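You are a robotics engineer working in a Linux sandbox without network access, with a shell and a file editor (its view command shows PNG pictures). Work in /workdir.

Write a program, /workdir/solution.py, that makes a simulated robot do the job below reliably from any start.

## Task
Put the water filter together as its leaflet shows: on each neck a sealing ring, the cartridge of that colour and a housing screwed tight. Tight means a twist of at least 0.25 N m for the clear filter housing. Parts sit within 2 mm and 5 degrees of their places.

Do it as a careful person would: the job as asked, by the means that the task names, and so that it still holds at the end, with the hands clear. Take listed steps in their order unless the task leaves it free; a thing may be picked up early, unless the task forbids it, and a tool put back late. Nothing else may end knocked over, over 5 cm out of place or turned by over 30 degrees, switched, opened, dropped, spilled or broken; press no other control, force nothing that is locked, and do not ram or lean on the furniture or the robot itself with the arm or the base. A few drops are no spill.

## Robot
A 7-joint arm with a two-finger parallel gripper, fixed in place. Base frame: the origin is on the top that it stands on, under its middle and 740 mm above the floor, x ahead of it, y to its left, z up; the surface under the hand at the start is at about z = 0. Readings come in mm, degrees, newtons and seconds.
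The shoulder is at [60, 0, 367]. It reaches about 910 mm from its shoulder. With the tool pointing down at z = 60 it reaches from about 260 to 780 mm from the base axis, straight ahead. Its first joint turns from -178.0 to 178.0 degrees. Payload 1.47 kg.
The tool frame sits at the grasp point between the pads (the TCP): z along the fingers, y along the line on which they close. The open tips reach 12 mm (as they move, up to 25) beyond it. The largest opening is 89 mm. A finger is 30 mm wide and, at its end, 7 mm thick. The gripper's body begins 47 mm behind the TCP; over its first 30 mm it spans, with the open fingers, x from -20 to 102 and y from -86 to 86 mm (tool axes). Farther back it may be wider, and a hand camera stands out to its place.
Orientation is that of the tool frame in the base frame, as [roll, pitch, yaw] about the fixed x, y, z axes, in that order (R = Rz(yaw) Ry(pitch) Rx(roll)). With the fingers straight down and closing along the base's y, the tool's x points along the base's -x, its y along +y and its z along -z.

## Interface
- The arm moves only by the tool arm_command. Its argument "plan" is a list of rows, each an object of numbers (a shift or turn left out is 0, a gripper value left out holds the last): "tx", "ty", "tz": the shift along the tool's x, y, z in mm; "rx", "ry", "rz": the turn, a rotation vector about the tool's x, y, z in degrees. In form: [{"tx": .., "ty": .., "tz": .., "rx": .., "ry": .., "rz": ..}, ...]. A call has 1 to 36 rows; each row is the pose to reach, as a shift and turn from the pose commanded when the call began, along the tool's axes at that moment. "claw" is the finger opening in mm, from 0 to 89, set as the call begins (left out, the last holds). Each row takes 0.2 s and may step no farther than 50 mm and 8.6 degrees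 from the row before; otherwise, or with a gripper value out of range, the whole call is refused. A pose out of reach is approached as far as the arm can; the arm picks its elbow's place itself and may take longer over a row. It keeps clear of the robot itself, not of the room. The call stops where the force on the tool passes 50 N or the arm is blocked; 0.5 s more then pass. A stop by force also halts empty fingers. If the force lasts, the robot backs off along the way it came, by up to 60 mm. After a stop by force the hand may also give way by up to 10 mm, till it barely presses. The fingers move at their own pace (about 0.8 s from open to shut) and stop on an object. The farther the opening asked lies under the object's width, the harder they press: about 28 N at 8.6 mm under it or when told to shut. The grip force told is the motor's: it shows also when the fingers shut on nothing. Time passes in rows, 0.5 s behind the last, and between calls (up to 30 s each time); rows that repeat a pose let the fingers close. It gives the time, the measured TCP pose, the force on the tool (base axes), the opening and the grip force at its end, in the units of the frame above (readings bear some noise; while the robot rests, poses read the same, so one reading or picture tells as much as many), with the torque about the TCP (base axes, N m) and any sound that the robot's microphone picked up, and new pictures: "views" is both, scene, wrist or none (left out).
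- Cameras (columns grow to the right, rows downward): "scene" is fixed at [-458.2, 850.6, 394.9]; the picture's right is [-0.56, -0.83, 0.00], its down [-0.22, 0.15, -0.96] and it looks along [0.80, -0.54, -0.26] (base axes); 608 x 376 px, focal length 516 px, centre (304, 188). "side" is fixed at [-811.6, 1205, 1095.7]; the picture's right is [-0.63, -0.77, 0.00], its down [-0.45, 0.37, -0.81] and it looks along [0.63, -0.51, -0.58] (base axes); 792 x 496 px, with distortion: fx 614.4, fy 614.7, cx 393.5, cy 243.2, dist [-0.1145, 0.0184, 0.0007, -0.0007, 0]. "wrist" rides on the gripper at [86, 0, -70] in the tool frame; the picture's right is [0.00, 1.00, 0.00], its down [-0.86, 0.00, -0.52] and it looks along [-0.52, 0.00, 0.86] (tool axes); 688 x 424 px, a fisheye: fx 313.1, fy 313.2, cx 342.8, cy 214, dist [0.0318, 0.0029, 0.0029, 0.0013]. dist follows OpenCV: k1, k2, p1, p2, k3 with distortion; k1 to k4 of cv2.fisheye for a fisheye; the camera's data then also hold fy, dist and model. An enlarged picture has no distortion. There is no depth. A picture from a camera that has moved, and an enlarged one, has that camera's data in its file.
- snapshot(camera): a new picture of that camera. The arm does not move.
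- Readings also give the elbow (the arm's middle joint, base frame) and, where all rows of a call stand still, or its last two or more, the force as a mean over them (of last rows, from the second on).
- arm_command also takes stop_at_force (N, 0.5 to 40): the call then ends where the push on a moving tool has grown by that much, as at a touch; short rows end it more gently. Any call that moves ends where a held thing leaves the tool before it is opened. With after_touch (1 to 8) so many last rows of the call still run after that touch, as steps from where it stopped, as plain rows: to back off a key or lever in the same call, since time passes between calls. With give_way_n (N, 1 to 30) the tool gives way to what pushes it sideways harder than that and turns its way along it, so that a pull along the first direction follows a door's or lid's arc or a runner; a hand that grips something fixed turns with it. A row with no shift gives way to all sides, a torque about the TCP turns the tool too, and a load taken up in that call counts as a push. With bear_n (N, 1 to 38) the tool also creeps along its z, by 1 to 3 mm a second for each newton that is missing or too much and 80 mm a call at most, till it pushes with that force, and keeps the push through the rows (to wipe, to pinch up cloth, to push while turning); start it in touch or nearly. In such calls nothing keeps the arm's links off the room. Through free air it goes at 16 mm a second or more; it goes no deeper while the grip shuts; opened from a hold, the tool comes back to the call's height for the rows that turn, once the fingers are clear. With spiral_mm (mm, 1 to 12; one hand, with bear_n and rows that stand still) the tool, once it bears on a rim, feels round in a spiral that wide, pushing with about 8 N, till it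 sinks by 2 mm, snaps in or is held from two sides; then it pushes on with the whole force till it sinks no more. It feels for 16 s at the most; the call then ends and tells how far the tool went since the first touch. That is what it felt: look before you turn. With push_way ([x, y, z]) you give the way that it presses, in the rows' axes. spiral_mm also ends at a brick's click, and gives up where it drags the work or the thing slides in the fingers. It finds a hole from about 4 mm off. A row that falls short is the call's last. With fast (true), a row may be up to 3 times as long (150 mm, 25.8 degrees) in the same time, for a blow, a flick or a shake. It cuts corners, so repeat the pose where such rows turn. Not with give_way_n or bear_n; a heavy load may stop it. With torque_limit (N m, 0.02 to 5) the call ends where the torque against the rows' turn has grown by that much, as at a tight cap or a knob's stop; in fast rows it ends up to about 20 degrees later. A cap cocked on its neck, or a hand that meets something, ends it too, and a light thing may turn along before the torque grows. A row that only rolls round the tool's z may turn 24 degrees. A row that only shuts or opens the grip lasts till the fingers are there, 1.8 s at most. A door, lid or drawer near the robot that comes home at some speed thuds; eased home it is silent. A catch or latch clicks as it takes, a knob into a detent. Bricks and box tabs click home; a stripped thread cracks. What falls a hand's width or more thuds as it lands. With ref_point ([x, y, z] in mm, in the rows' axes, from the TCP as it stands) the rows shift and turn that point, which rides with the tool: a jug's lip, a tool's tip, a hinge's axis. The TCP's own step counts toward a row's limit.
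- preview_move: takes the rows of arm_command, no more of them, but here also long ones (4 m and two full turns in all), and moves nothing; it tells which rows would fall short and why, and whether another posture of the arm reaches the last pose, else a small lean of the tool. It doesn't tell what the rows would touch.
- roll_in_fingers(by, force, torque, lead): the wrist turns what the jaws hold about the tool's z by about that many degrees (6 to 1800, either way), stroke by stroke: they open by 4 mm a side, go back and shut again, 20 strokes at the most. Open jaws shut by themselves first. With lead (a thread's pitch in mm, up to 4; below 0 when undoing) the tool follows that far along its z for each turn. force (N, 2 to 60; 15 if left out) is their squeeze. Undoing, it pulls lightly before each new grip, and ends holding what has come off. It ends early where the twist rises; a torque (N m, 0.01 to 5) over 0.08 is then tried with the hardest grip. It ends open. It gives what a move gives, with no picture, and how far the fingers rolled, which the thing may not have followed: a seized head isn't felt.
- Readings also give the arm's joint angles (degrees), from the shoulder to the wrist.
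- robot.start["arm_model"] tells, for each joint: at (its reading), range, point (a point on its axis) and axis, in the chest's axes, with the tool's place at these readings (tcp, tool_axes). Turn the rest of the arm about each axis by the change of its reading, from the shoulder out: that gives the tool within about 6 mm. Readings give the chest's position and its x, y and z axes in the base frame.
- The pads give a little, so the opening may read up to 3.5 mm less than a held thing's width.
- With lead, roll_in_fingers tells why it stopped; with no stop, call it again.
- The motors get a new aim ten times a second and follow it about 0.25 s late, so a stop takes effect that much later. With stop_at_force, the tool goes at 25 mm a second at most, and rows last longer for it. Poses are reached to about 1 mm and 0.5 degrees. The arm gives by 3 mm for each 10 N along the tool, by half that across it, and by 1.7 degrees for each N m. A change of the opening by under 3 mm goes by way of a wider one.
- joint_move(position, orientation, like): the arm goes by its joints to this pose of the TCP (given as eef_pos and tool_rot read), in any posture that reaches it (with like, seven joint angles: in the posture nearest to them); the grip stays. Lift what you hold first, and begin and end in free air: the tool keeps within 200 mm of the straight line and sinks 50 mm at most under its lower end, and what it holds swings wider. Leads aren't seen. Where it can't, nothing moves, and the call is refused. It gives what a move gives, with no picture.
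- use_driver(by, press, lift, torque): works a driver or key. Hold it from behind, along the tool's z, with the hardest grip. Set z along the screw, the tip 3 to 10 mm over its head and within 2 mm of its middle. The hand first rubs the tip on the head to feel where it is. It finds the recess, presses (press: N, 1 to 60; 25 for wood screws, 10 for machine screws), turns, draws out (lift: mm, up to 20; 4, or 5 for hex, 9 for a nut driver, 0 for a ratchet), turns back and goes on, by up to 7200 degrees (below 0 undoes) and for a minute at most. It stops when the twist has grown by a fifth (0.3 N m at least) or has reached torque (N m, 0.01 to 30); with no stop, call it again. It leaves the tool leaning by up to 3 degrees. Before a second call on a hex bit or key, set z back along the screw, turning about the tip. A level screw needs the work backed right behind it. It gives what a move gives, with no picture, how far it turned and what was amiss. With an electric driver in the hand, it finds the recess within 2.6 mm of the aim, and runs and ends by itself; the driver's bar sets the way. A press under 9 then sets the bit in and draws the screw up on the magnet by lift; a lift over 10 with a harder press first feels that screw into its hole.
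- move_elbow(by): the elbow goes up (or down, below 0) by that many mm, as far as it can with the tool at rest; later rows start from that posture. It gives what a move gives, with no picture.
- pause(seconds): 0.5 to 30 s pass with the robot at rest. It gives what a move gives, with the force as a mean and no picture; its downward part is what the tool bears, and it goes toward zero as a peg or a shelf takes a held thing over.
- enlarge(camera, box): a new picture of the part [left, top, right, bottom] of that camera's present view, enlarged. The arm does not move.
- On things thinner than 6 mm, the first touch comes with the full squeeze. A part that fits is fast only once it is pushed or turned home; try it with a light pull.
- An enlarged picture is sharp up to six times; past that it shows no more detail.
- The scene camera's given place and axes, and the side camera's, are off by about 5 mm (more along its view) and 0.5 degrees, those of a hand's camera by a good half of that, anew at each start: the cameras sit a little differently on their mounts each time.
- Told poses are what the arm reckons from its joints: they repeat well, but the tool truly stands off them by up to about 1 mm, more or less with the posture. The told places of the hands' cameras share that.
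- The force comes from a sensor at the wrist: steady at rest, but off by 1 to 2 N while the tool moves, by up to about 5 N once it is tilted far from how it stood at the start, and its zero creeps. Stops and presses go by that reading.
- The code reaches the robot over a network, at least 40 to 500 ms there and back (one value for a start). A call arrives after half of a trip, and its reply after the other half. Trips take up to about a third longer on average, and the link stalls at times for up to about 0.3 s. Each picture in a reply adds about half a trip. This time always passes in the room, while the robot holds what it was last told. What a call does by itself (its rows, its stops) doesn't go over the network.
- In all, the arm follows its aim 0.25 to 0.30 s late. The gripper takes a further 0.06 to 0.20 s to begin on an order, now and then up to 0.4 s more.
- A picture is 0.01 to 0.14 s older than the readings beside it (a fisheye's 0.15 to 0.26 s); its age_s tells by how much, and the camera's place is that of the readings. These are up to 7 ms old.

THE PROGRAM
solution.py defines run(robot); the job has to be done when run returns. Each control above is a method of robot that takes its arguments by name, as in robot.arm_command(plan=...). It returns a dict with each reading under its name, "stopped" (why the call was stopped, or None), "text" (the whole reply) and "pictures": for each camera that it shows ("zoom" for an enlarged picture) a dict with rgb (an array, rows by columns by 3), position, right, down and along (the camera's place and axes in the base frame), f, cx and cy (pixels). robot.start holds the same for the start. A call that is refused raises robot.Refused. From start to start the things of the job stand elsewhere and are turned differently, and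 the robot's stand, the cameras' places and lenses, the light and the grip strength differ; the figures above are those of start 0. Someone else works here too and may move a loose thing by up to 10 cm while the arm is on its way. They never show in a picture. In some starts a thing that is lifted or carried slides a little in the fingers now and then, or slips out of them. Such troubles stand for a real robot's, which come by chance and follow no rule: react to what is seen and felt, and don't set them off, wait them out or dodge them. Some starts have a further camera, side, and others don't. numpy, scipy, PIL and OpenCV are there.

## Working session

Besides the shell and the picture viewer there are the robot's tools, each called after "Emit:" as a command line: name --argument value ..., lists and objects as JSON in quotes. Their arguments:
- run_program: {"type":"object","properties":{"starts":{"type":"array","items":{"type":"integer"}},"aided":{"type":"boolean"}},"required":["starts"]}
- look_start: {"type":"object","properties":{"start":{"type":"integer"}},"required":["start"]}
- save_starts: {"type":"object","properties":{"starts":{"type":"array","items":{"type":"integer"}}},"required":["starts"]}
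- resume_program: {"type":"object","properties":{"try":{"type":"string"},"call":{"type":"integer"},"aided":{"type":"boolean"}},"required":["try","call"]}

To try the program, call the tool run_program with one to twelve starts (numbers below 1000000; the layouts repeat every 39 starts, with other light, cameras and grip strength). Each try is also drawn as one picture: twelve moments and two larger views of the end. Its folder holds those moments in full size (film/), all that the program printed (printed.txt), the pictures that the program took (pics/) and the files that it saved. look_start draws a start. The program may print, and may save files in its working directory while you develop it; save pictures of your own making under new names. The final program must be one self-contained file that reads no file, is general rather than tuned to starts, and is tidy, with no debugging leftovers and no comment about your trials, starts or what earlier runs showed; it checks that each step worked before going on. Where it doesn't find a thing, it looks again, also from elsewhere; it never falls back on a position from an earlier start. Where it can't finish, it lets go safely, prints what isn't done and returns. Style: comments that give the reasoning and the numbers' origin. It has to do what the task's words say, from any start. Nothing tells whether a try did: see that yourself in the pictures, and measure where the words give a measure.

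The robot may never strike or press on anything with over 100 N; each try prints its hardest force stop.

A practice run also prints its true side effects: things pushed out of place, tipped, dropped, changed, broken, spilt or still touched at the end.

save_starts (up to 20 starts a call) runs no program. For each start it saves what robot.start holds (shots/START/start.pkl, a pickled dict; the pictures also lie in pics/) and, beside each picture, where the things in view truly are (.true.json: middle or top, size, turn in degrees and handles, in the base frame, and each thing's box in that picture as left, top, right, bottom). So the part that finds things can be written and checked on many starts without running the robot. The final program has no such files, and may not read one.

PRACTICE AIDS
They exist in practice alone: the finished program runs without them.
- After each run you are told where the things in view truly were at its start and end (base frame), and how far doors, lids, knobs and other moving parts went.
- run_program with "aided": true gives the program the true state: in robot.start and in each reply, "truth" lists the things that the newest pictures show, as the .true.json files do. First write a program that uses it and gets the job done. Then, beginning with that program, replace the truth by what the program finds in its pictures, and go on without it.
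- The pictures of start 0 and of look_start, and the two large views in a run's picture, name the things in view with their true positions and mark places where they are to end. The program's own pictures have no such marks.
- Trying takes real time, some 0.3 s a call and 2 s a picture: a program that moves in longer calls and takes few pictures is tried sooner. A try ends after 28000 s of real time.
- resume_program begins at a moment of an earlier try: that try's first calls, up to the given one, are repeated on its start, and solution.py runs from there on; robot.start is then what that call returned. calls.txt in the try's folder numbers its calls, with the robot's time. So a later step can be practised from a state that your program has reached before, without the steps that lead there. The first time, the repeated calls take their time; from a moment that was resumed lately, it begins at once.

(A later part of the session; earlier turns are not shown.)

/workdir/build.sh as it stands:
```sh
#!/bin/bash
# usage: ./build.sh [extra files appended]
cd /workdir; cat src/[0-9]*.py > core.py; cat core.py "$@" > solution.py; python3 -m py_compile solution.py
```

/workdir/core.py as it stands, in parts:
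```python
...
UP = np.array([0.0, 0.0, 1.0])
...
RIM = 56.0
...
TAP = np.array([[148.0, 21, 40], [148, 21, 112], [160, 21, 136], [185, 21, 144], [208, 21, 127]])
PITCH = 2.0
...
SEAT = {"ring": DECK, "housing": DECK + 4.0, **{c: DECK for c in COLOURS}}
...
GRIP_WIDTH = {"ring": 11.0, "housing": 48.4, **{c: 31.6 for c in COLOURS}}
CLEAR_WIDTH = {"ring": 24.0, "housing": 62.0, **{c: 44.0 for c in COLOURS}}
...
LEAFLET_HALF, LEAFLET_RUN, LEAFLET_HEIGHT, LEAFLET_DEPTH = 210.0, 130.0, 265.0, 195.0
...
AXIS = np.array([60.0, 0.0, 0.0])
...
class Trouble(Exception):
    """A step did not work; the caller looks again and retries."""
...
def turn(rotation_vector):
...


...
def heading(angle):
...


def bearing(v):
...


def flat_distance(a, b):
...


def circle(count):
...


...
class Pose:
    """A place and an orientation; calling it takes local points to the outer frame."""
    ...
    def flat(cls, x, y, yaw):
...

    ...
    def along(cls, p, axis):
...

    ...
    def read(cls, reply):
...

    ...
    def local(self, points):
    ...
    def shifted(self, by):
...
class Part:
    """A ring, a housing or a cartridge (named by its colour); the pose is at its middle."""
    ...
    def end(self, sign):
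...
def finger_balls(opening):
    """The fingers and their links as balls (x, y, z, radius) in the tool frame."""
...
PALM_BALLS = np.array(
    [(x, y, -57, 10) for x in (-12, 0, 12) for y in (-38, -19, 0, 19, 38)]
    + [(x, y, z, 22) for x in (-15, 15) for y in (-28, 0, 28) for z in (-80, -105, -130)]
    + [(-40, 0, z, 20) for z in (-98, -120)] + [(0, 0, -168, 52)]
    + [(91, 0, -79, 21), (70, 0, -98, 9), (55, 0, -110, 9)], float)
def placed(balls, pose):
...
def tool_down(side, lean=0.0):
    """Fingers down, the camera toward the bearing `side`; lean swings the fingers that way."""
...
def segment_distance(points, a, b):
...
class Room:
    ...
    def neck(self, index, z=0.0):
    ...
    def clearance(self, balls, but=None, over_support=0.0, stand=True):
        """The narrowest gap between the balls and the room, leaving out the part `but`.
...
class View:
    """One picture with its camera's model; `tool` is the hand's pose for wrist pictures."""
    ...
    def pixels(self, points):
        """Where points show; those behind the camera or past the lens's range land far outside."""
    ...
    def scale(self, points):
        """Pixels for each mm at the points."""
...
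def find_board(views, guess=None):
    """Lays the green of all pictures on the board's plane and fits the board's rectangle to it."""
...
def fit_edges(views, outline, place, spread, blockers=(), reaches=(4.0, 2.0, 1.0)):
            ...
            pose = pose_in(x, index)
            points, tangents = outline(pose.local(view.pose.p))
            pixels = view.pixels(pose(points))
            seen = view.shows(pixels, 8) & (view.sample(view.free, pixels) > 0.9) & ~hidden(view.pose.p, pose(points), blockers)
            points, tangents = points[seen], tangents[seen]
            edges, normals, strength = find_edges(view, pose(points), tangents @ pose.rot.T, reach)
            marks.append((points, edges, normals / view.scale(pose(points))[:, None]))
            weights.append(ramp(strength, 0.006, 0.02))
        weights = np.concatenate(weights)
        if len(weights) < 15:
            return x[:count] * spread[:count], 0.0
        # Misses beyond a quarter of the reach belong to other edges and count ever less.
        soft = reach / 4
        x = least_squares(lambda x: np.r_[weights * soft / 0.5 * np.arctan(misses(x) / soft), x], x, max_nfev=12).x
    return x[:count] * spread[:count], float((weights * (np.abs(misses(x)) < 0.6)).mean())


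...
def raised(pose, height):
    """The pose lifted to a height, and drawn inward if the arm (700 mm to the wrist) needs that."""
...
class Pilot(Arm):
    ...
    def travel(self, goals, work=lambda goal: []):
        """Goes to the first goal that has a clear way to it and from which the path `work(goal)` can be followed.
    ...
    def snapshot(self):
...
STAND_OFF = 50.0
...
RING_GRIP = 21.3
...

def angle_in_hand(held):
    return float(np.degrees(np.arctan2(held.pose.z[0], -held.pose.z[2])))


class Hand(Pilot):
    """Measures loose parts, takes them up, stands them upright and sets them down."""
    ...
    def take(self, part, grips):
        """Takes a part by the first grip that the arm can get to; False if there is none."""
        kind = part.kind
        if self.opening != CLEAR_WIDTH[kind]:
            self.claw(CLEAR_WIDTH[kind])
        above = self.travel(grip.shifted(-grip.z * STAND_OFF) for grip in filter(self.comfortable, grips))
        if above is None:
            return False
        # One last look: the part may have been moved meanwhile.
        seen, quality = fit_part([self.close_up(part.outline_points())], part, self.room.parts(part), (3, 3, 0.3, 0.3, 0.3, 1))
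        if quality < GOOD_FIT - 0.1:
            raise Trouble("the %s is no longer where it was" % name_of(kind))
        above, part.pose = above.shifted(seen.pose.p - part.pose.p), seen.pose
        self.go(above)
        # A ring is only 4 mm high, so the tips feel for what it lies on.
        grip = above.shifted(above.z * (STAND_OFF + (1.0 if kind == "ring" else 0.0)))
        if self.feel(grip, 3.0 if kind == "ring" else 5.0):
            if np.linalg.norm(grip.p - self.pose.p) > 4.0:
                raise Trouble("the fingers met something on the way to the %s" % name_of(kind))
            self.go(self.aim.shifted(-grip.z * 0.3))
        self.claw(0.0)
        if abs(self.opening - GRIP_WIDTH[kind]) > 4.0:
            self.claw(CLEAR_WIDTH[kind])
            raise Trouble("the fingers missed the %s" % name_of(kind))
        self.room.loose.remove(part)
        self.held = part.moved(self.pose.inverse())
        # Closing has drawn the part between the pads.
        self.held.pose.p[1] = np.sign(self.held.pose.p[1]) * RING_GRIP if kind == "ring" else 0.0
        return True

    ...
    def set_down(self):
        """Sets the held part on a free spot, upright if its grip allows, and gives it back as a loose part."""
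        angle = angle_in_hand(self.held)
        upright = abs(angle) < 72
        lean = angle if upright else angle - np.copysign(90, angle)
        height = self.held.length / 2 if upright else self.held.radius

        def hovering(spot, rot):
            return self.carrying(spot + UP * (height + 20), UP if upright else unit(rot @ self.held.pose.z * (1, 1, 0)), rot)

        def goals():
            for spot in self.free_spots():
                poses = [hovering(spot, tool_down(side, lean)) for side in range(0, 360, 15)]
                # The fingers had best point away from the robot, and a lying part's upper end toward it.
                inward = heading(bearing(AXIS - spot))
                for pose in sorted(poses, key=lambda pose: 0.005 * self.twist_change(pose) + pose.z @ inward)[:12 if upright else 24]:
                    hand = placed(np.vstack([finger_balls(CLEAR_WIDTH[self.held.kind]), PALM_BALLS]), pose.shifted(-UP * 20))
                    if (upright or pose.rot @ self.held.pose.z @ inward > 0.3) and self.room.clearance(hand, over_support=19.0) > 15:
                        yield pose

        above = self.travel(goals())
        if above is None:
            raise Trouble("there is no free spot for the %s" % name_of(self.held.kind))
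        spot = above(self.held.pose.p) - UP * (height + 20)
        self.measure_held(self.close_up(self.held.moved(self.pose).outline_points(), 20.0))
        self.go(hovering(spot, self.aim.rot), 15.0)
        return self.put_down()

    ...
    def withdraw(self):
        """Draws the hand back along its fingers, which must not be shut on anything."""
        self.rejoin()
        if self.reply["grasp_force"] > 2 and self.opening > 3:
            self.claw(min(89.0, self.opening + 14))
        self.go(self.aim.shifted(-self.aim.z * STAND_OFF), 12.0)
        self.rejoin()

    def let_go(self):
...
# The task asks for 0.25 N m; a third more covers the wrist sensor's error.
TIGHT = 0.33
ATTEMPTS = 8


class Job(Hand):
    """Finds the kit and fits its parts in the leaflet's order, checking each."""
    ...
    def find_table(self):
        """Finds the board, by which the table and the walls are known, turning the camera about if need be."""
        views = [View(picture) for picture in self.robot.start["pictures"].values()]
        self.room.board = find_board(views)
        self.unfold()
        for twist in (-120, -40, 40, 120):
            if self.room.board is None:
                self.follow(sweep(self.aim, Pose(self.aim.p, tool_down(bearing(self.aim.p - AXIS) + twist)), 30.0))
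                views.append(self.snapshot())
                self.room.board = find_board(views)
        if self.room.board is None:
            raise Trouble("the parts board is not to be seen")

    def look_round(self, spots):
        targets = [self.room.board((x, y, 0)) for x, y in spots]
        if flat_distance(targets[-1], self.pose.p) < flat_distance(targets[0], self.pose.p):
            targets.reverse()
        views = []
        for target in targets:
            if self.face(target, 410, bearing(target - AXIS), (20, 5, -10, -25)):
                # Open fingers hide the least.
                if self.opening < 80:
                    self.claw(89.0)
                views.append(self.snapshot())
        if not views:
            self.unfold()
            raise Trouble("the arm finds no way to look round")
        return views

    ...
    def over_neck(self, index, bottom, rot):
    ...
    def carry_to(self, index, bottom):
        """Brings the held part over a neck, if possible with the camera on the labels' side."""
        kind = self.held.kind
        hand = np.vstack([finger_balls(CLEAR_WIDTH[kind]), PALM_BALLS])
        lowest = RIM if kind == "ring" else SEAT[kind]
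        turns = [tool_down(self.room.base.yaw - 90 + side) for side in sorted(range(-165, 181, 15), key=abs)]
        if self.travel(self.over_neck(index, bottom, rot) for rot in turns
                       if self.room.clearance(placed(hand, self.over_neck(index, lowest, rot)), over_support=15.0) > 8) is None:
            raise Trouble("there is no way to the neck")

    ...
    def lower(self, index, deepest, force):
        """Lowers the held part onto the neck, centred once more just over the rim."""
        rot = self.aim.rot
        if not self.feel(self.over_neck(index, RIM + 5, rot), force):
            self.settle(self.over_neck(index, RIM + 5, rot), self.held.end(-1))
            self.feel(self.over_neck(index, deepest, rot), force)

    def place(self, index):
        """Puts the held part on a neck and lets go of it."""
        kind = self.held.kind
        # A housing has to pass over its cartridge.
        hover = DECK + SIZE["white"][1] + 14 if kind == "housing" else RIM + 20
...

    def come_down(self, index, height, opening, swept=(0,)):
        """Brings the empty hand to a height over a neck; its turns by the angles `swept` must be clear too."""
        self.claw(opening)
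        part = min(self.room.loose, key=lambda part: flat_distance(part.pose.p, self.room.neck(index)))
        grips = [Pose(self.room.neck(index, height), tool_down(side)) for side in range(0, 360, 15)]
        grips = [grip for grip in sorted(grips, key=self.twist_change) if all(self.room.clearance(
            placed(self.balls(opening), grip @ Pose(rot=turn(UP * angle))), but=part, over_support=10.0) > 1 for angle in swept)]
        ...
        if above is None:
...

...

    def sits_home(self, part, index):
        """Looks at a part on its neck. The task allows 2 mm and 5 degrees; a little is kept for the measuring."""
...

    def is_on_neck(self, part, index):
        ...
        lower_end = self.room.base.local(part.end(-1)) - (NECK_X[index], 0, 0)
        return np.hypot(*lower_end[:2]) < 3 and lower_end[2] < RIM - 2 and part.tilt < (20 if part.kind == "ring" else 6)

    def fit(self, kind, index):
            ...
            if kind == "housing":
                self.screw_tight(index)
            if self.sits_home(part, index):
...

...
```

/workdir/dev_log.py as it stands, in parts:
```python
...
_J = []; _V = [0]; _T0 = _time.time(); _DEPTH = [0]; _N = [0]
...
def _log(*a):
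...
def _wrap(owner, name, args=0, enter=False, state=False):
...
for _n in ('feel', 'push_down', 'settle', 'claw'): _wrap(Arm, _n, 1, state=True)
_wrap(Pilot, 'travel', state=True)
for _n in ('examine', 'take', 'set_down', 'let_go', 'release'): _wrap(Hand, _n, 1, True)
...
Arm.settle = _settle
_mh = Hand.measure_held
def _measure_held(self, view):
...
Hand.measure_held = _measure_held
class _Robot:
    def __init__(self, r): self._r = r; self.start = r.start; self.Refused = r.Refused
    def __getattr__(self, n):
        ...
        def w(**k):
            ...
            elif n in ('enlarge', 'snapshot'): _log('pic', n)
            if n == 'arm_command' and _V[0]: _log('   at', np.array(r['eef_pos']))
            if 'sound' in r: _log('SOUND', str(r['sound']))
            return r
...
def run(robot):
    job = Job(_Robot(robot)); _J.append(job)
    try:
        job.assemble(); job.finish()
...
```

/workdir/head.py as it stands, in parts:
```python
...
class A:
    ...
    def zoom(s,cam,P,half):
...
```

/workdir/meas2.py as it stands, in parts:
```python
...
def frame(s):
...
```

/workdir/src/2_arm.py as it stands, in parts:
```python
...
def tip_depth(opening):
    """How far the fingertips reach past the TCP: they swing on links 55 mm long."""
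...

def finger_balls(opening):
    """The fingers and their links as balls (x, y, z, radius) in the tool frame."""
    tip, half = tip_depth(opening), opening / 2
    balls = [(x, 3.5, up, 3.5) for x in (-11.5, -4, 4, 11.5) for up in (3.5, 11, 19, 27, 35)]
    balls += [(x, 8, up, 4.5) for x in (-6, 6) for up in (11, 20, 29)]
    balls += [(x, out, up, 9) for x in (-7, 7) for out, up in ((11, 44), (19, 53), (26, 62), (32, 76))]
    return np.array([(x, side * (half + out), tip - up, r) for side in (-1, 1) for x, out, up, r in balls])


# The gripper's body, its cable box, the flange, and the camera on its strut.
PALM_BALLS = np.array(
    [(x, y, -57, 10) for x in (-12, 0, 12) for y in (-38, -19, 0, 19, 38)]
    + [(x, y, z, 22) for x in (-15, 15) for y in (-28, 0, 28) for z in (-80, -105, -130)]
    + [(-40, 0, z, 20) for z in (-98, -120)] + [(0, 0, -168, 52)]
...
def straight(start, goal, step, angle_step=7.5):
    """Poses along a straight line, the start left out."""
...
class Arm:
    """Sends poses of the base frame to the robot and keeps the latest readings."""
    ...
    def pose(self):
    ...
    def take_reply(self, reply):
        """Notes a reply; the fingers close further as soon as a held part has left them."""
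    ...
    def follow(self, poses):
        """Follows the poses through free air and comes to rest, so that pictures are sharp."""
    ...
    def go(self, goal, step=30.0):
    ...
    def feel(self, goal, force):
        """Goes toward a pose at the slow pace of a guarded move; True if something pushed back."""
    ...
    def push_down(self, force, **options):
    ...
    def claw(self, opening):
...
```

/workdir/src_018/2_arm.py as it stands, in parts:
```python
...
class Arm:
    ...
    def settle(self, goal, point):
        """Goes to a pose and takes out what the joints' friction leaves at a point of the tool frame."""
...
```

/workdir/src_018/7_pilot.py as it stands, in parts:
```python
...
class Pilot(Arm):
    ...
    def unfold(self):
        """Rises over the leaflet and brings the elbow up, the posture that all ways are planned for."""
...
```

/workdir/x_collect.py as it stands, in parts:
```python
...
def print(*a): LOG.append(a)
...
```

```bash
cd /workdir && grep -n "comfortable\|settle\|unfold\|rejoin\|posture(" src/*.py dev_log.py | cut -c1-170; cat src/5_find.py | sed -n 1,60p | cut -c1-170
```

```text
src/2_arm.py:208:            self.rejoin()
src/2_arm.py:254:    def rejoin(self):
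src/8_hand.py:118:        above = self.travel(grip.shifted(-grip.z * STAND_OFF) for grip in filter(self.comfortable, grips))
src/8_hand.py:234:        self.rejoin()
src/8_hand.py:238:        self.rejoin()
src/9_job.py:28:        self.unfold()
src/9_job.py:49:            self.unfold()
src/9_job.py:167:            self.settle(self.over_neck(index, RIM + 5, rot), self.held.end(-1))
src/9_job.py:188:            self.rejoin()
src/9_job.py:225:            self.rejoin()
src/9_job.py:227:            self.settle(start, (0, 0, 0))
dev_log.py:42:for _n in ('feel', 'push_down', 'settle', 'claw'): _wrap(Arm, _n, 1, state=True)
dev_log.py:46:_st = Arm.settle
dev_log.py:47:def _settle(self, *a):
dev_log.py:51:Arm.settle = _settle


# ---------------------------------------------------------------- finding things by their colours

def greenness(rgb):
    r, g, b = np.moveaxis(cv2.GaussianBlur(rgb.astype(np.float32), (0, 0), 1.0) + 2, -1, 0)
    # In the dark the grain alone gives any hue.
    return (ramp(np.minimum(g / r, g / b), 1.06, 1.14) * ramp(g, 40, 60)).astype(np.float32)


def find_board(views, guess=None):
    """Lays the green of all pictures on the board's plane and fits the board's rectangle to it."""
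    cell = 5.0
    steps = np.arange(-1000, 1000, cell)
    points = np.c_[grid(steps, steps), np.full(len(steps) ** 2, BOARD_TOP)]
    green, bare = np.zeros(len(points), np.float32), np.zeros(len(points), np.float32)
    for view in views:
        pixels = view.pixels(points)
        r, _, b = np.moveaxis(view.rgb.astype(np.float32) + 2, -1, 0)
        green += view.sample(greenness(view.rgb), pixels)
        # Bare wood tells where the board is not; anything else may be hiding it.
        bare += view.sample(ramp(r / b, 1.7, 2.0), pixels)
    evidence = ((green - bare) / np.maximum(green + bare, 1)).reshape(len(steps), -1)
    inside = np.c_[grid(*(np.linspace(-h + 3, h - 3, int(h / 4)) for h in BOARD_HALF)), np.zeros(92 * 37)]

    def misfit(x):
        cells = (Pose.flat(*x)(inside)[:, :2] - steps[0]) / cell
        return -map_coordinates(evidence, cells.T, order=1).mean()

    if guess is None:
        count, labels, stats, _ = cv2.connectedComponentsWithStats(
            cv2.morphologyEx((evidence > 0.4).astype(np.uint8), cv2.MORPH_CLOSE, np.ones((9, 9), np.uint8)))
        if count < 2:
            return None
        middle = np.argwhere(labels == 1 + stats[1:, cv2.CC_STAT_AREA].argmax()).mean(0) * cell + steps[0]
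        starts = sorted((np.r_[middle, yaw] for yaw in range(0, 180, 10)), key=misfit)[:3]
    else:
        starts = [np.r_[guess.p[:2], guess.yaw]]
    best = min((minimize(misfit, x, method="Nelder-Mead",
                         options={"initial_simplex": x + np.vstack([np.zeros(3), np.diag([50, 50, 8])]),
                                  "xatol": 0.3, "fatol": 1e-4}) for x in starts), key=lambda result: result.fun)
    if best.fun > -0.2:
        return None
    board = Pose.flat(*best.x)
    return board if board.local(AXIS)[1] < 0 else Pose.flat(*best.x + (0, 0, 180))


def white_balance(views, board):
    """Gains that bring the board to its green in white light, which leaves grey things grey."""
    points = board(grid(np.linspace(-350, 350, 30), np.linspace(-130, 130, 12), [BOARD_TOP]))
    greens = [view.sample(view.rgb, view.pixels(points))[view.sample(greenness(view.rgb), view.pixels(points)) > 0.8]
              for view in views]
    return np.array([100.0, 130.0, 109.0]) / np.median(np.vstack(greens), 0)


def silhouette(eyes, radius, low, high, count):
    """The outline of a cylinder on the z axis as seen from each eye: points and their tangents."""
    facing = np.arctan2(eyes[:, 1:2], eyes[:, :1])
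    grazing = np.arccos(np.minimum(radius / np.hypot(eyes[:, :1], eyes[:, 1:2]), 1))
    shares = (np.arange(count) + 0.5) / count * 2 - 1
```

```bash
cd /workdir && grep -v ' pic ' runs/018_start0/log.txt | awk '$1>=112 && $1<=185' | grep -E 'press_home|feel|push_down|measure_part|fit_part|sits_home  ->|>fit|!' | cut -c1-175 | sed 's/ J \[.*//'; ls runs/018_start0/pics | sed -n 28,45p | tr '\n' ' '
```

```text
 113   175  276   feel (P[219.7 265.9  85.9]/y179.8/l2) -> False | P[219.6 265.1  85.9]/y179.8/l2 w11.2 F [-0.1 -0.4 -0.2]
 117   180  288   feel (P[219.7 265.9  76.9]/y179.8/l2) -> True | P[220.3 266.1  81.4]/y179.9/l2 w11.2 F [-0.1 -0.4  0.5]
 120   184  294   fit_part  -> (ring@[219.8 245.5  49.3]/[ 6. 11. 56.], 0.85)
 120   184  294  sits_home  -> False
 127   195  306   measure_part (ring@[219.2 245.7  50. ]/[ 7. 13. 55.], 0.87)
 127   195  306  >press_home (ring@[219.2 245.7  50. ]/[ 7. 13. 55.], 2)
 130   202  312   feel (P[219.5 245.2  67.9]/y12.0/l0) -> True | P[219.7 246.3  89.2]/y12.0/l0 w45.2 F [-0.1 -0.4 -0.2]
 131   204  319   push_down (6.00) -> None | P[219.3 246.3  87.9]/y12.1/l1 w45.6 F [0.  1.3 4.8]
 133   206  325   fit_part  -> (ring@[219.1 245.2  45.2]/[-2. -0. 57.], 0.62)
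 133   206  325  sits_home  -> False
 133   206  325 !fit Trouble('the ring does not sit home')
 159   236  375 >fit (ring, 2)
 165   254  396   measure_part (ring@[219.3 245.6  50.4]/[ 7. 12. 55.], 0.87)
 165   254  396  >press_home (ring@[219.3 245.6  50.4]/[ 7. 12. 55.], 2)
 168   260  403   feel (P[219.5 245.2  67.9]/y12.1/l0) -> True | P[219.4 246.4  89.1]/y12.1/l0 w44.8 F [-0.1 -0.1  0.5]
 169   263  411   push_down (6.00) -> None | P[219.4 246.3  87.5]/y12.2/l1 w45.2 F [-0.4  1.6  5.9]
 171   265  416   fit_part  -> (ring@[219.2 245.1  44.6]/[-2. -0. 57.], 0.68)
 171   265  416  sits_home  -> False
 178   273  427   measure_part (ring@[219.2 245.7  50.6]/[ 8. 14. 55.], 0.90)
 178   273  427  >press_home (ring@[219.2 245.7  50.6]/[ 8. 14. 55.], 2)
 181   280  433   feel (P[219.5 245.2  67.9]/y102.0/l0) -> True | P[219.  244.7  76.5]/y101.9/l0 w44.8 F [-0.3 -0.4 -0.3]
 182   283  439   push_down (6.00) -> None | P[219.5 245.   67.2]/y101.9/l0 w45.2 F [-1.  -2.1  6.4]
 184   285  444   fit_part  -> (ring@[219.5 244.8  42.6]/[ 0. -0. 57.], 0.96)
 184   285  444  sits_home  -> True
 184   285  444 >fit (white, 0)
043_zoom.png 046_zoom.json 046_zoom.png 051_zoom.json 051_zoom.png 059_zoom.json 059_zoom.png 070_zoom.json 070_zoom.png 073_zoom.json 073_zoom.png 077_zoom.json 077_zoom.png 084_zoom.json 084_zoom.png 088_zoom.json 088_zoom.png 092_zoom.json 
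```

```bash
cd /workdir && python3 - <<'E'
from core import *
np.set_printoptions(suppress=True,precision=1,linewidth=200)
base=Pose.flat(219.4,330.2,-89.9)
for z in (89.2,80,68):
  P=Pose((219.7,246.3,z),tool_down(12)); B=np.vstack([finger_balls(45),PALM_BALLS]); b=placed(B,P); q=base.local(b[:,:3])
  d=np.min([segment_distance(q,a,c)-5 for a,c in zip(TAP,TAP[1:])],0)-b[:,3]; i=d.argmin(); print(z,d[i],B[i],q[i])
E
ls runs/018_start0/film; python3 - <<'E'
import cv2,numpy as np
im=cv2.imread('/workdir/runs/018_start0/film/00_0s.png'); print(im.shape)
E
ls runs/018_start0/pics | awk -F_ '$1>=118 && $1<=135' | grep png
```

```text
89.2 9.57532166423076 [  7.   48.5 -38.6   9. ] [129.9  17.  127.8]
80 5.656489565736351 [  7.   48.5 -38.6   9. ] [129.9  17.  118.6]
68 1.0185804941236167 [  7.   54.5 -52.6   9. ] [135.8  18.2 120.6]
00_0s.png
01_38s.png
02_66s.png
03_107s.png
04_153s.png
05_217s.png
06_275s.png
07_404s.png
08_566s.png
09_757s.png
10_840s.png
11_954s.png
(400, 640, 3)
119_zoom.png
123_zoom.png
126_zoom.png
135_zoom.png
```

```bash
cd /workdir && cat > x_look.py <<'E'


def run(robot):
    print(robot.start['eef_pos'], [k for k in robot.start])
    for cam in ('scene', 'side'):
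        v = View(robot.snapshot(camera=cam)['pictures'][cam])
        c = v.pixels(np.array([[215., 215, 110]]))[0]; h = 100 * v.scale(np.array([215., 215, 110]))
        robot.enlarge(camera=cam, box=[int(c[0] - h * 1.3), int(c[1] - h), int(c[0] + h * 1.3), int(c[1] + h)])
    robot.snapshot(camera='wrist')
E
./build.sh x_look.py
```

```text
(no output)
```

Emit:
resume_program --try "018_start0" --call 131

```text
start 0: the program ran to its end; ended at 206 s after 5 calls; force stops 0; side effects: filter base is still touched; picture: runs/021_start0/film.png
truly, at the start (base frame, mm): red sealing ring middle [184.0, 530.0, 22.0], turned 90.0 degrees; white filter cartridge middle [384.0, 108.0, 52.0], turned 119.0 degrees; red sealing ring middle [279.0, 530.0, 22.0], turned 90.0 degrees; black filter cartridge middle [264.0, 60.0, 52.0], turned -94.0 degrees; red sealing ring middle [374.0, 530.0, 22.0], turned 90.0 degrees; orange filter cartridge middle [247.0, -81.0, 40.0], turned 91.0 degrees; clear filter housing middle [99.0, 533.0, 51.0], turned 123.0 degrees; clear filter housing middle [330.0, 618.0, 63.0], turned 112.0 degrees; clear filter housing middle [378.0, 316.0, 63.0], turned -161.0 degrees; filter base middle [213.0, 300.0, 79.0], turned -90.0 degrees; green parts board middle [279.0, 315.0, 10.0], turned -90.0 degrees
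truly, at the end (base frame, mm): red sealing ring middle [218.0, 415.0, 42.0], turned -90.0 degrees; white filter cartridge middle [384.0, 108.0, 52.0], turned 119.0 degrees; red sealing ring middle [219.0, 330.0, 42.0], turned 89.0 degrees; black filter cartridge middle [264.0, 60.0, 52.0], turned -94.0 degrees; red sealing ring middle [219.0, 246.0, 50.0], turned -90.0 degrees; orange filter cartridge middle [247.0, -81.0, 40.0], turned 91.0 degrees; clear filter housing middle [99.0, 533.0, 51.0], turned 123.0 degrees; clear filter housing middle [330.0, 618.0, 63.0], turned 112.0 degrees; clear filter housing middle [378.0, 316.0, 63.0], turned -161.0 degrees; filter base middle [213.0, 300.0, 79.0], turned -90.0 degrees; green parts board middle [279.0, 315.0, 10.0], turned -90.0 degrees; filter leaflet middle [549.0, 270.0, 133.0], turned -89.0 degrees
[219.3, 246.2, 88.0] ['stopped', 'text', 'time', 'eef_pos', 'tool_rot', 'force', 'mean force', 'torque', 'gripper_width', 'grasp_force', 'joint angles', 'elbow', "joints allow a turn about the tool's z of", 'chest position', 'chest axes', 'pictures', 'arm_model']
```

```bash
cd /workdir && ls runs/021_start0/pics; python3 - <<'E'
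import cv2,numpy as np,glob,json
from core import *
fs=sorted(glob.glob('runs/021_start0/pics/*zoom.png')); ims=[]
base=Pose.flat(219.4,330.2,-89.9); P=Pose((219.3,246.2,88),tool_down(12))
for f in fs[-2:]:
    im=cv2.imread(f); ims.append(cv2.resize(im,(800,int(800*im.shape[0]/im.shape[1]))))
h=min(i.shape[0] for i in ims); cv2.imwrite('m.png',np.hstack([i[:h] for i in ims]))
E
```

```text
159_scene.json
159_scene.png
160_zoom.json
160_zoom.png
161_side.json
161_side.png
162_zoom.json
162_zoom.png
163_wrist.json
163_wrist.png
```

View /workdir/m.png

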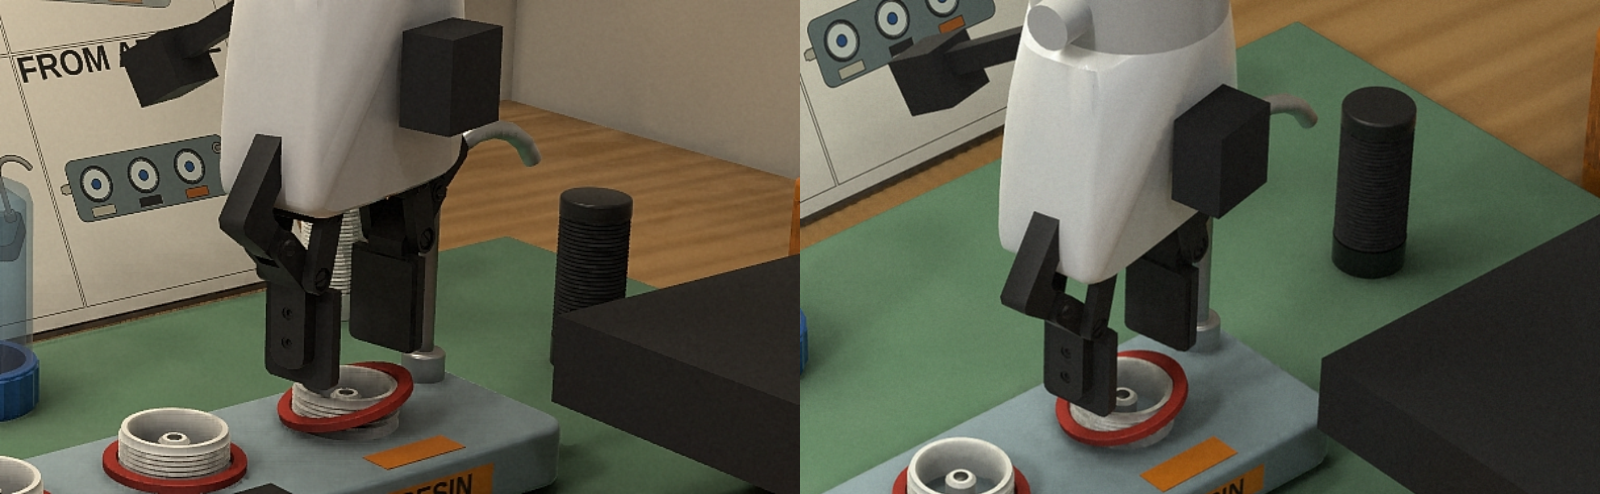

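```bash
cd /workdir && cat > t_ov.py <<'E'
import cv2,numpy as np,glob,json
from core import *
def load(f):
    d=json.load(open(f[:-4]+'.json')); d['rgb']=cv2.imread(f)[:,:,::-1]; return View(d)
base=Pose.flat(219.4,330.2,-89.9); P=Pose((219.3,246.2,88),tool_down(12)); ims=[]
for f in sorted(glob.glob('runs/021_start0/pics/*zoom.png')):
    v=load(f); im=v.rgb[:,:,::-1].copy(); im=cv2.convertScaleAbs(im,alpha=1.6,beta=10)
    # shift so that neck 1 (middle) rim matches by eye later
    for b in placed(finger_balls(45.6),P):
        if True: cv2.circle(im,tuple(int(x) for x in v.pixels(b[None,:3])[0]),int(b[3]*v.scale(b[:3])),(0,255,255),1)
    pts=v.pixels(base(TAP)).astype(np.int32); cv2.polylines(im,[pts],False,(255,0,255),1)
    cv2.polylines(im,[v.pixels(base(circle(30)*20+(0,0,56))).astype(np.int32)],True,(0,255,0),1)
    ims.append(cv2.resize(im,(900,int(900*im.shape[0]/im.shape[1]))))
h=min(i.shape[0] for i in ims); cv2.imwrite('m.png',np.hstack([i[:h] for i in ims]))
E
python3 t_ov.py
```

```text
(no output)
```

View /workdir/m.png

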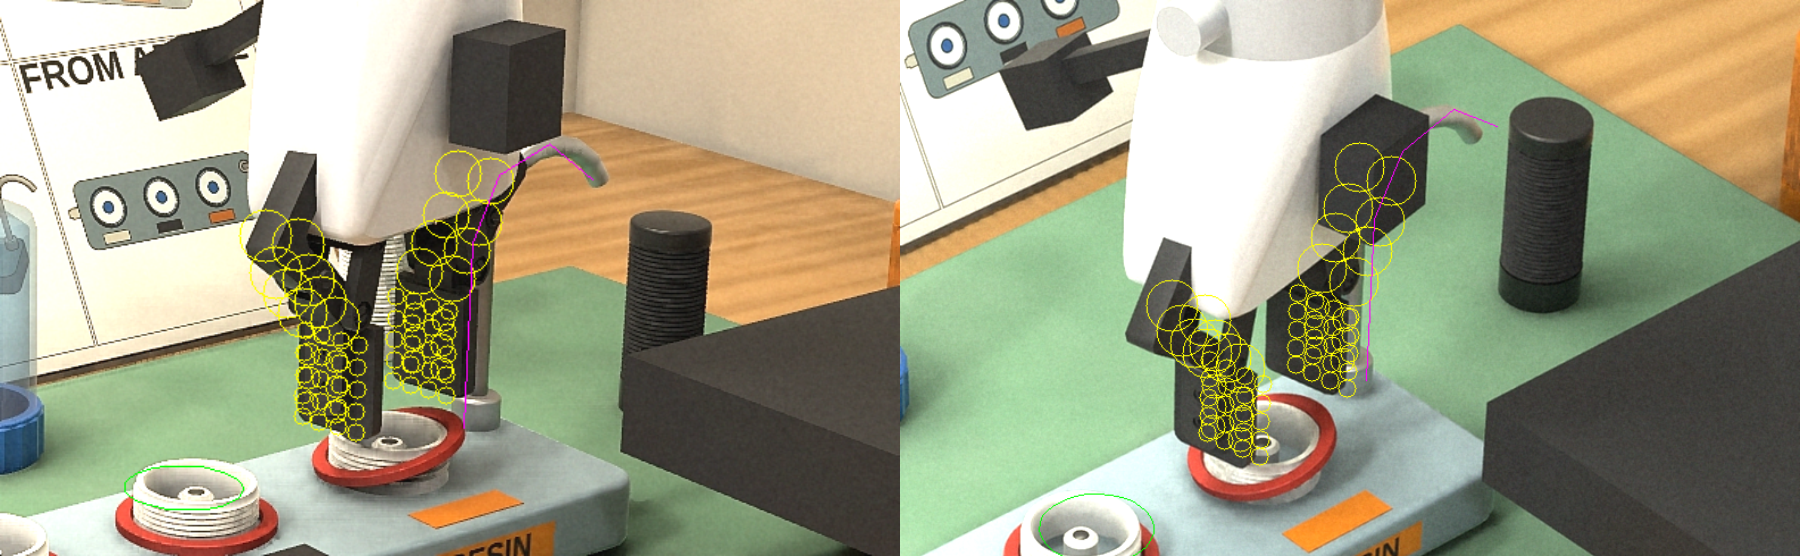

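```bash
cd /workdir
grep -h -A14 '>screw_tight' runs/016_start0/log.txt | cut -c1-200 | head -24;  grep -h -A22 '>screw_tight' runs/018_start28/log.txt | grep -E 'roll|screw' | cut -c1-190 | head -8
```

```text
 296   487  667  >screw_tight (0)
 297   488  668   claw (62.00) -> None | P[219.1 414.9 187.9]/y-179.5/l0 w61.6 F [ 0.1 -0.2 -0.3] J [  79.    8.  -10.  133.    2.   40. -113.] None
 299   493  674   feel (P[219.5 415.3 137. ]/y-179.5/l0) -> False | P[219.2 414.8 136.3]/y-179.5/l0 w61.6 F [ 0.  -0.2 -0.4] J [  78.   15.   -8.  134.    4.   31. -114.] None
 302   496  677   settle (P[219.5 415.3 137. ]/y-179.5/l0) -> None | P[219.5 415.1 136.7]/y-179.5/l0 w61.6 F [ 0.1 -0.3 -0.5] J [  78.   15.   -8.  134.    4.   31. -114.] None
 303   496  771   roll_in_fingers time: 558.1
eef_pos: [219.0, 4 , 175.5]
elbow: [-81.9, 183.0, 553.9]
chest position: [-0.1, -0.1, 367.0]
chest axes: [[1.0, 0.0, 0.0], [0.0, 1.0, 0.0], [0.0, 0.0, 1.0]]
fingers rolled: 840.0
strokes: 9
 304   558  809   roll_in_fingers time: 580.8
eef_pos: [218.9, 4  position: [-0.1, -0.1, 367.0]
chest axes: [[1.0, 0.0, 0.0], [0.0, 1.0, 0.0], [0.0, 0.0, 1.0]]
fingers rolled: 0.0
 249   358  553  >screw_tight (0)
 257   368  589   roll_in_fingers [ 415.2 -218.7  135.1] [ -5.  12. -25. 140.  11.  29. 112.] [-7. -4.  0.] 240.00 2 None
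 262   388  624   roll_in_fingers [ 415.6 -217.7  134.3] [ -4.  13. -27. 139.  12.  30. 112.] [-7. -5.  1.] 240.00 2 None
 267   407  659   roll_in_fingers [ 415.5 -218.2  132.9] [ -2.  13. -29. 140.  13.  29. 111.] [-6. -3.  0.] 240.00 2 None
 272   427  699   roll_in_fingers [ 416.1 -219.3  132.6] [ -1.  13. -29. 140.  14.  29. 110.] [-4. -1.  0.] 240.00 2 None
 301   500  813  >screw_tight (1)
 309   510  843   roll_in_fingers [ 331.2 -218.3  135.7] [-22.   1. -17. 154.   1.  25. 120.] [-1. -1.  2.] 240.00 2 None
 312   527  871   roll_in_fingers [ 330.7 -218.2  134.5] [-20.   1. -19. 154.   0.  25. 120.] [ 3. -2.  0.] 240.00 2 None
```

```bash
cd /workdir && python3 - <<'E'
def sub(p, pairs):
    s=open(p).read()
    for a,b in pairs:
        assert s.count(a)==1,(p,a[:60],s.count(a))
        s=s.replace(a,b)
    open(p,'w').write(s)
def between(p,a,b,new):
    s=open(p).read(); i=s.index(a); j=s.index(b,i); open(p,'w').write(s[:i]+new+s[j:])

between('src/2_arm.py','def finger_balls','# The gripper\'s body','''def finger_balls(opening):
    """The fingers and their links as balls (x, y, z, radius) in the tool frame."""
    tip, half = tip_depth(opening), opening / 2
    balls = [(x, half + 3.5, up, 3.5) for x in (-11.5, -4, 4, 11.5) for up in (3.5, 11, 19, 27, 35)]
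    balls += [(x, half + 8, up, 4.5) for x in (-6, 6) for up in (11, 20, 29)]
    balls += [(x, half + out, up, 9) for x in (-7, 7) for out, up in ((11, 44), (19, 53), (26, 62))]
    # The outer link has a knee. It swings about a pin 35 mm off the middle and 91 mm behind the TCP.
    sin, cos = (half - 9.0) / 55, (tip + 29.9) / 55
    balls += [(x, 35 + out * cos + down * sin, tip + 91 + out * sin - down * cos, 9) for x in (-7, 7) for out, down in ((15, 50), (10, 28))]
    return np.array([(x, side * y, tip - up, r) for side in (-1, 1) for x, y, up, r in balls])


''')

sub('src/8_hand.py',[
('''def angle_in_hand(held):''','''def plunge(pose, depth=STAND_OFF):
    """The path from a pose onward along its fingers."""
    return straight(pose, pose.shifted(pose.z * depth), 10.0)


def angle_in_hand(held):'''),
('''        if self.opening != CLEAR_WIDTH[kind]:
            self.claw(CLEAR_WIDTH[kind])
        above = self.travel(grip.shifted(-grip.z * STAND_OFF) for grip in filter(self.comfortable, grips))
''','''        self.open_to(CLEAR_WIDTH[kind])
        above = self.travel((grip.shifted(-grip.z * STAND_OFF) for grip in grips), plunge)
'''),
('''        # Closing has drawn the part between the pads.
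        self.held.pose.p[1] = np.sign(self.held.pose.p[1]) * RING_GRIP if kind == "ring" else 0.0
''','''        # Closing has drawn the part between the pads and laid it flat against them.
        x, y, z = self.held.pose.p
        middle = (0.0, np.sign(y) * RING_GRIP, tip_depth(GRIP_WIDTH[kind]) - 2) if kind == "ring" else (x, 0.0, z)
        self.held.pose = Pose.along(middle, self.held.pose.z * (1, 0, 1))
'''),
('''        above = self.travel(goals())
''','''        above = self.travel(goals(), lambda pose: [pose.shifted(-UP * 20)] + plunge(pose.shifted(-UP * 20), -STAND_OFF))
'''),
('''        self.go(self.aim.shifted(-self.aim.z * STAND_OFF), 12.0)
        self.rejoin()
''','''        self.follow(plunge(self.aim, -STAND_OFF))
'''),
])
sub('src/2_arm.py',[('''    def rejoin(self):''','''    def open_to(self, opening):
        if abs(self.opening - opening) > 1.5:
            self.claw(opening)

    def rejoin(self):''')])

sub('src/9_job.py',[
('''        self.room.board = find_board(views)
        self.unfold()
''','''        self.room.board = find_board(views)
        self.go(raised(self.aim, LEAFLET_HEIGHT + 55))
'''),
('''                if self.opening < 80:
                    self.claw(89.0)
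''','''                self.open_to(89.0)
'''),
('''            self.unfold()
            raise''','''            raise'''),
('''        if self.travel(self.over_neck(index, bottom, rot) for rot in turns
                       if self.room.clearance(placed(hand, self.over_neck(index, lowest, rot)), over_support=15.0) > 8) is None:
''','''        goals = (self.over_neck(index, bottom, rot) for rot in turns
                 if self.room.clearance(placed(hand, self.over_neck(index, lowest, rot)), over_support=15.0) > 8)
        if self.travel(goals, lambda goal: straight(goal, goal.shifted(UP * (lowest - bottom - 4)), 10.0)) is None:
'''),
('''        if not self.feel(self.over_neck(index, RIM + 5, rot), force):
            self.settle(self.over_neck(index, RIM + 5, rot), self.held.end(-1))
            self.feel(self.over_neck(index, deepest, rot), force)
''','''        self.feel(self.over_neck(index, deepest, rot), force)
        for _ in range(2):
            if self.held.kind == "ring" and flat_distance(self.pose(self.held.pose.p), self.room.neck(index)) > 0.5:
                self.go(self.over_neck(index, RIM + 8, rot))
                self.feel(self.over_neck(index, deepest, rot), force)
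'''),
('''"""Lowers the held part onto the neck, centred once more just over the rim."""''','''"""Lowers the held part onto the neck. A ring has only 0.7 mm of play: it comes down anew if the joints stick off the middle."""'''),
('''            self.rejoin()
            self.go(self.aim.shifted(UP * (hover''','''            self.rejoin()
            self.go(self.aim.shifted(UP * (hover'''),
('''part.tilt < (20 if part.kind == "ring" else 6)''','''part.tilt < (30 if part.kind == "ring" else 6)'''),
])
between('src/9_job.py','    def come_down(','    def sits_home(','''    def come_over(self, part, index, height, sides, roll=0):
        """Brings the empty hand over a part on its neck, the camera toward the first bearing of `sides` that leaves room.

        Gives the pose at `height` to go down to; a roll by `roll` degrees from there is clear too.
        """
        def work(above):
            down = plunge(above)
            return down + [down[-1] @ Pose(rot=turn(UP * angle)) for angle in range(12, roll + 1, 12)]

        balls = self.balls(self.opening)
        goals = (Pose(self.room.neck(index, height + STAND_OFF), tool_down(side)) for side in sides)
        above = self.travel((goal for goal in goals if all(
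            self.room.clearance(placed(balls, pose), but=part, over_support=10.0) > 4 for pose in work(goal))), work)
        if above is None:
            raise Trouble("something is in the hand's way at the neck")
        return above.shifted(-UP * STAND_OFF)

    def press_home(self, part, index):
        """Presses a cartridge down by its top, or a ring that hangs askew by its high side, the neck between the fingers."""
        opening, force = (45.0, 6.0) if part.kind == "ring" else (0.0, 20.0)
        self.open_to(opening)
        across = bearing(part.pose.z) + 90
        sides = sorted(across + np.arange(0, 360, 15), key=lambda side: abs(heading(side - across)[1]))
        self.feel(self.come_over(part, index, SEAT[part.kind] + part.length + tip_depth(opening) + 0.5, sides), 4.0)
        self.push_down(force)
        self.withdraw()

    def screw_tight(self, part, index):
        """Turns a housing till it is tight: some three turns, by the tube just under its dome."""
        self.open_to(CLEAR_WIDTH["housing"])
        # The hand is wound back before each stroke, which keeps the last joint well within its range.
        sides = bearing(part.pose.p - AXIS) + STROKE / 2 + np.array([0, 15, -15, 30, -30])
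        grip = self.come_over(part, index, SEAT["housing"] + part.length - 9, sides, STROKE)
        if self.feel(grip, 5.0):
            raise Trouble("the fingers met something on the way to the housing")
        for _ in range(8):
            self.take_reply(self.robot.roll_in_fingers(by=STROKE, force=20, torque=TIGHT, lead=PITCH))
            if self.reply["stopped"]:
                break
            self.rejoin()
            back = [self.aim @ Pose(rot=turn(-UP * angle)) for angle in range(20, STROKE + 1, 20)]
            self.follow(back + straight(back[-1], Pose(np.r_[grip.p[:2], self.aim.p[2]], grip.rot), 10.0))
        stopped = self.reply["stopped"] or "it keeps turning"
        self.withdraw()
        if "torque asked for" not in stopped:
            raise Trouble("the housing did not come tight: " + stopped)

''')
sub('src/9_job.py',[('self.screw_tight(index)','self.screw_tight(part, index)'),('''TIGHT = 0.33
''','''TIGHT = 0.33
STROKE = 240
''')])
sub('src/6_measure.py',[('''        weights = np.concatenate(weights)
        if len(weights) < 15:''','''        weights = np.concatenate(weights or [[]])
        if len(weights) < 15:''')])

s=open('dev_log.py').read()
i=s.index('_st = Arm.settle'); j=s.index('_mh = Hand.measure_held')
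s=s[:i]+s[j:]
s=s.replace("'push_down', 'settle', 'claw'","'push_down', 'claw'")
s=s.replace("_wrap(Pilot, 'travel', state=True)","_wrap(Pilot, 'travel', state=True); _wrap(Pilot, 'fly_by_joints', 2)")
s=s.replace('''class _Robot:''','''def _plain(o):
    if isinstance(o, Pose): return ('P', o.p, o.rot)
    if isinstance(o, Part): return ('T', o.kind, _plain(o.pose))
    if isinstance(o, list): return [_plain(x) for x in o]
    return o
def _object(o):
    if isinstance(o, tuple) and isinstance(o[0], str): return Pose(o[1], o[2]) if o[0] == 'P' else Part(o[1], _object(o[2]))
    if isinstance(o, list): return [_object(x) for x in o]
    return o
_ns = Job.next_step
def _next_step(self):
    state = {k: _plain(getattr(self, k)) for k in ('mount', 'gain', 'labels', 'aim', 'camera')}
    state['lens'] = dict(self.lens, rgb=self.lens['rgb'].shape)
    _pickle.dump((state, {k: _plain(v) for k, v in vars(self.room).items()}), open('state_%03d.pkl' % _N[0], 'wb'))
    return _ns(self)
Job.next_step = _next_step
_STATE = None
def _make(robot):
    if _STATE is None: job = Job(_Robot(robot))
    else:
        import base64
        _N[0] = _STATE[0]; state, room = _pickle.loads(base64.b64decode(_STATE[1]))
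        state['lens']['rgb'] = np.zeros(state['lens']['rgb'], np.uint8)
        proxy = _Robot(robot); proxy.start = dict(robot.start, pictures={'wrist': state['lens']})
        job = Job(proxy); job.surveyed = True
        for k, v in state.items(): setattr(job, k, _object(v))
        for k, v in room.items(): setattr(job.room, k, _object(v))
    _J.append(job); return job
class _Robot:''')
s=s.replace("job = Job(_Robot(robot)); _J.append(job)\n    try:","job = _make(robot)\n    try:")
s=s.replace("            if n == 'arm_command' and _V[0]: _log('   at', np.array(r['eef_pos']))\n","")
open('dev_log.py','w').write(s)
open('resume.sh','w').write('''#!/bin/bash
# usage: ./resume.sh runs/NNN_startS CALL [extras]  -> builds solution.py with that state
cd /workdir; echo "_STATE = ($2, '$(base64 -w0 $1/state_$(printf %03d $2).pkl)')" > _state.py; shift; shift; ./build.sh dev_log.py _state.py "$@"
''')
E
chmod +x resume.sh; ./build.sh dev_log.py; python3 -m pyflakes core.py 2>/dev/null | head; ls shots/21 shots/21/pics; python3 -c "
import json,glob
d=json.load(open(glob.glob('shots/5/pics/*scene.true.json')[0])); print(str(d)[:900])"; cat meas2.py | head -30
```

```text
shots/21:
pics
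start.pkl

shots/21/pics:
000_scene.json
000_scene.png
000_scene.true.json
000_side.json
000_side.png
000_side.true.json
000_wrist.json
000_wrist.png
000_wrist.true.json
{'time_s': 0.0, 'things': [{'name': 'red sealing ring', 'centre': [530.0, -184.0, 22.0], 'size': [53.0, 53.0, 4.0], 'yaw': 0.0, 'tilt': 0, 'foot_top_z': [20.0, 24.0], 'box': [299, 268, 330, 286]}, {'name': 'white filter cartridge', 'centre': [72.0, -486.0, 16.0], 'size': [32.0, 32.0, 80.0], 'yaw': 0.0, 'tilt': 90, 'foot_top_z': [-3.0, 35.0], 'box': [331, 162, 361, 180]}, {'name': 'red sealing ring', 'centre': [530.0, -279.0, 22.0], 'size': [53.0, 53.0, 4.0], 'yaw': 0.0, 'tilt': 0, 'foot_top_z': [20.0, 24.0], 'box': [264, 250, 292, 266]}, {'name': 'black filter cartridge', 'centre': [278.0, -331.0, 52.0], 'size': [32.0, 32.0, 80.0], 'yaw': -85.0, 'tilt': 0, 'foot_top_z': [12.0, 92.0], 'box': [334, 178, 349, 216]}, {'name': 'red sealing ring', 'centre': [530.0, -374.0, 22.0], 'size': [53.0, 53.0, 4.0], 'yaw': 0.0, 'tilt': 0, 'foot_top_z': [20.0, 24.0], 'box': [232, 234, 259, 249]}, {'name'
from dev import *
np.set_printoptions(suppress=True,precision=0,linewidth=150)
S={s:pickle.load(open(f'shots/{s}/start.pkl','rb')) for s in range(39)}
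def things(s):
    th={}
    for f in glob.glob(f'shots/{s}/pics/*.true.json'):
        for t in json.load(open(f))['things']: th[(t['name'],tuple(t['centre']))]=t
    return list(th.values())
def frame(s):
    r=np.array([t['centre'] for t in things(s) if 'ring' in t['name']]); d=r[-1]-r[0]
    y=np.radians([t for t in things(s) if 'ring' in t['name']][0]['yaw']+180); b={'centre':list(r.mean(0)[:2]+215*np.array([np.cos(y),np.sin(y)]))}
    return np.array(b['centre'][:2]+[0]),np.array([[np.cos(y),-np.sin(y),0],[np.sin(y),np.cos(y),0],[0,0,1]])
def tri(L):
    A=0;b=0
    for c,uv in L:
        d=c.ray(uv); d/=np.linalg.norm(d); M=np.eye(3)-np.outer(d,d); A=A+M; b=b+M@c.o
    return np.linalg.solve(A,b)
if __name__=='__main__':
    C=lambda s:Cam(S[s]['pictures']['scene'])
    print('A',tri([(C(7),[321,160]),(C(13),[359,203]),(C(6),[355,187]),(C(1),[426,185]),(C(5),[455,186])]))
    print('B',tri([(C(7),[425,233]),(C(13),[454,251]),(C(6),[422,242]),(C(1),[495,275]),(C(4),[407,208])]))
    print('C',tri([(C(7),[533,203]),(C(13),[556,240]),(C(6),[533,227]),(C(4),[581,240])]))
    print('mast',tri([(C(7),[505,192]),(C(13),[529,234]),(C(6),[507,220]),(C(4),[552,234])]))
    a=Cam(S[0]['pictures']['side']); b=Cam(S[21]['pictures']['side'])
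    for c,s in((a,0),(b,21)):
        o,R=frame(s); c.o=(c.o-o)@R; c.R=R.T@c.R
    print('shelf',tri([(a,[128,0]),(b,[99,47])]),tri([(a,[168,27]),(b,[210,77])]),tri([(a,[184,46]),(b,[161,84])]))
    for z in (500,550,600,650,700): print(z,b.on([[99,47],[210,77]],z))
    print('table',b.on([[147,355],[381,120],[400,487],[575,192]],0),a.on([[131,297],[450,157],[275,487],[634,254]],0))
    rows=[]
```

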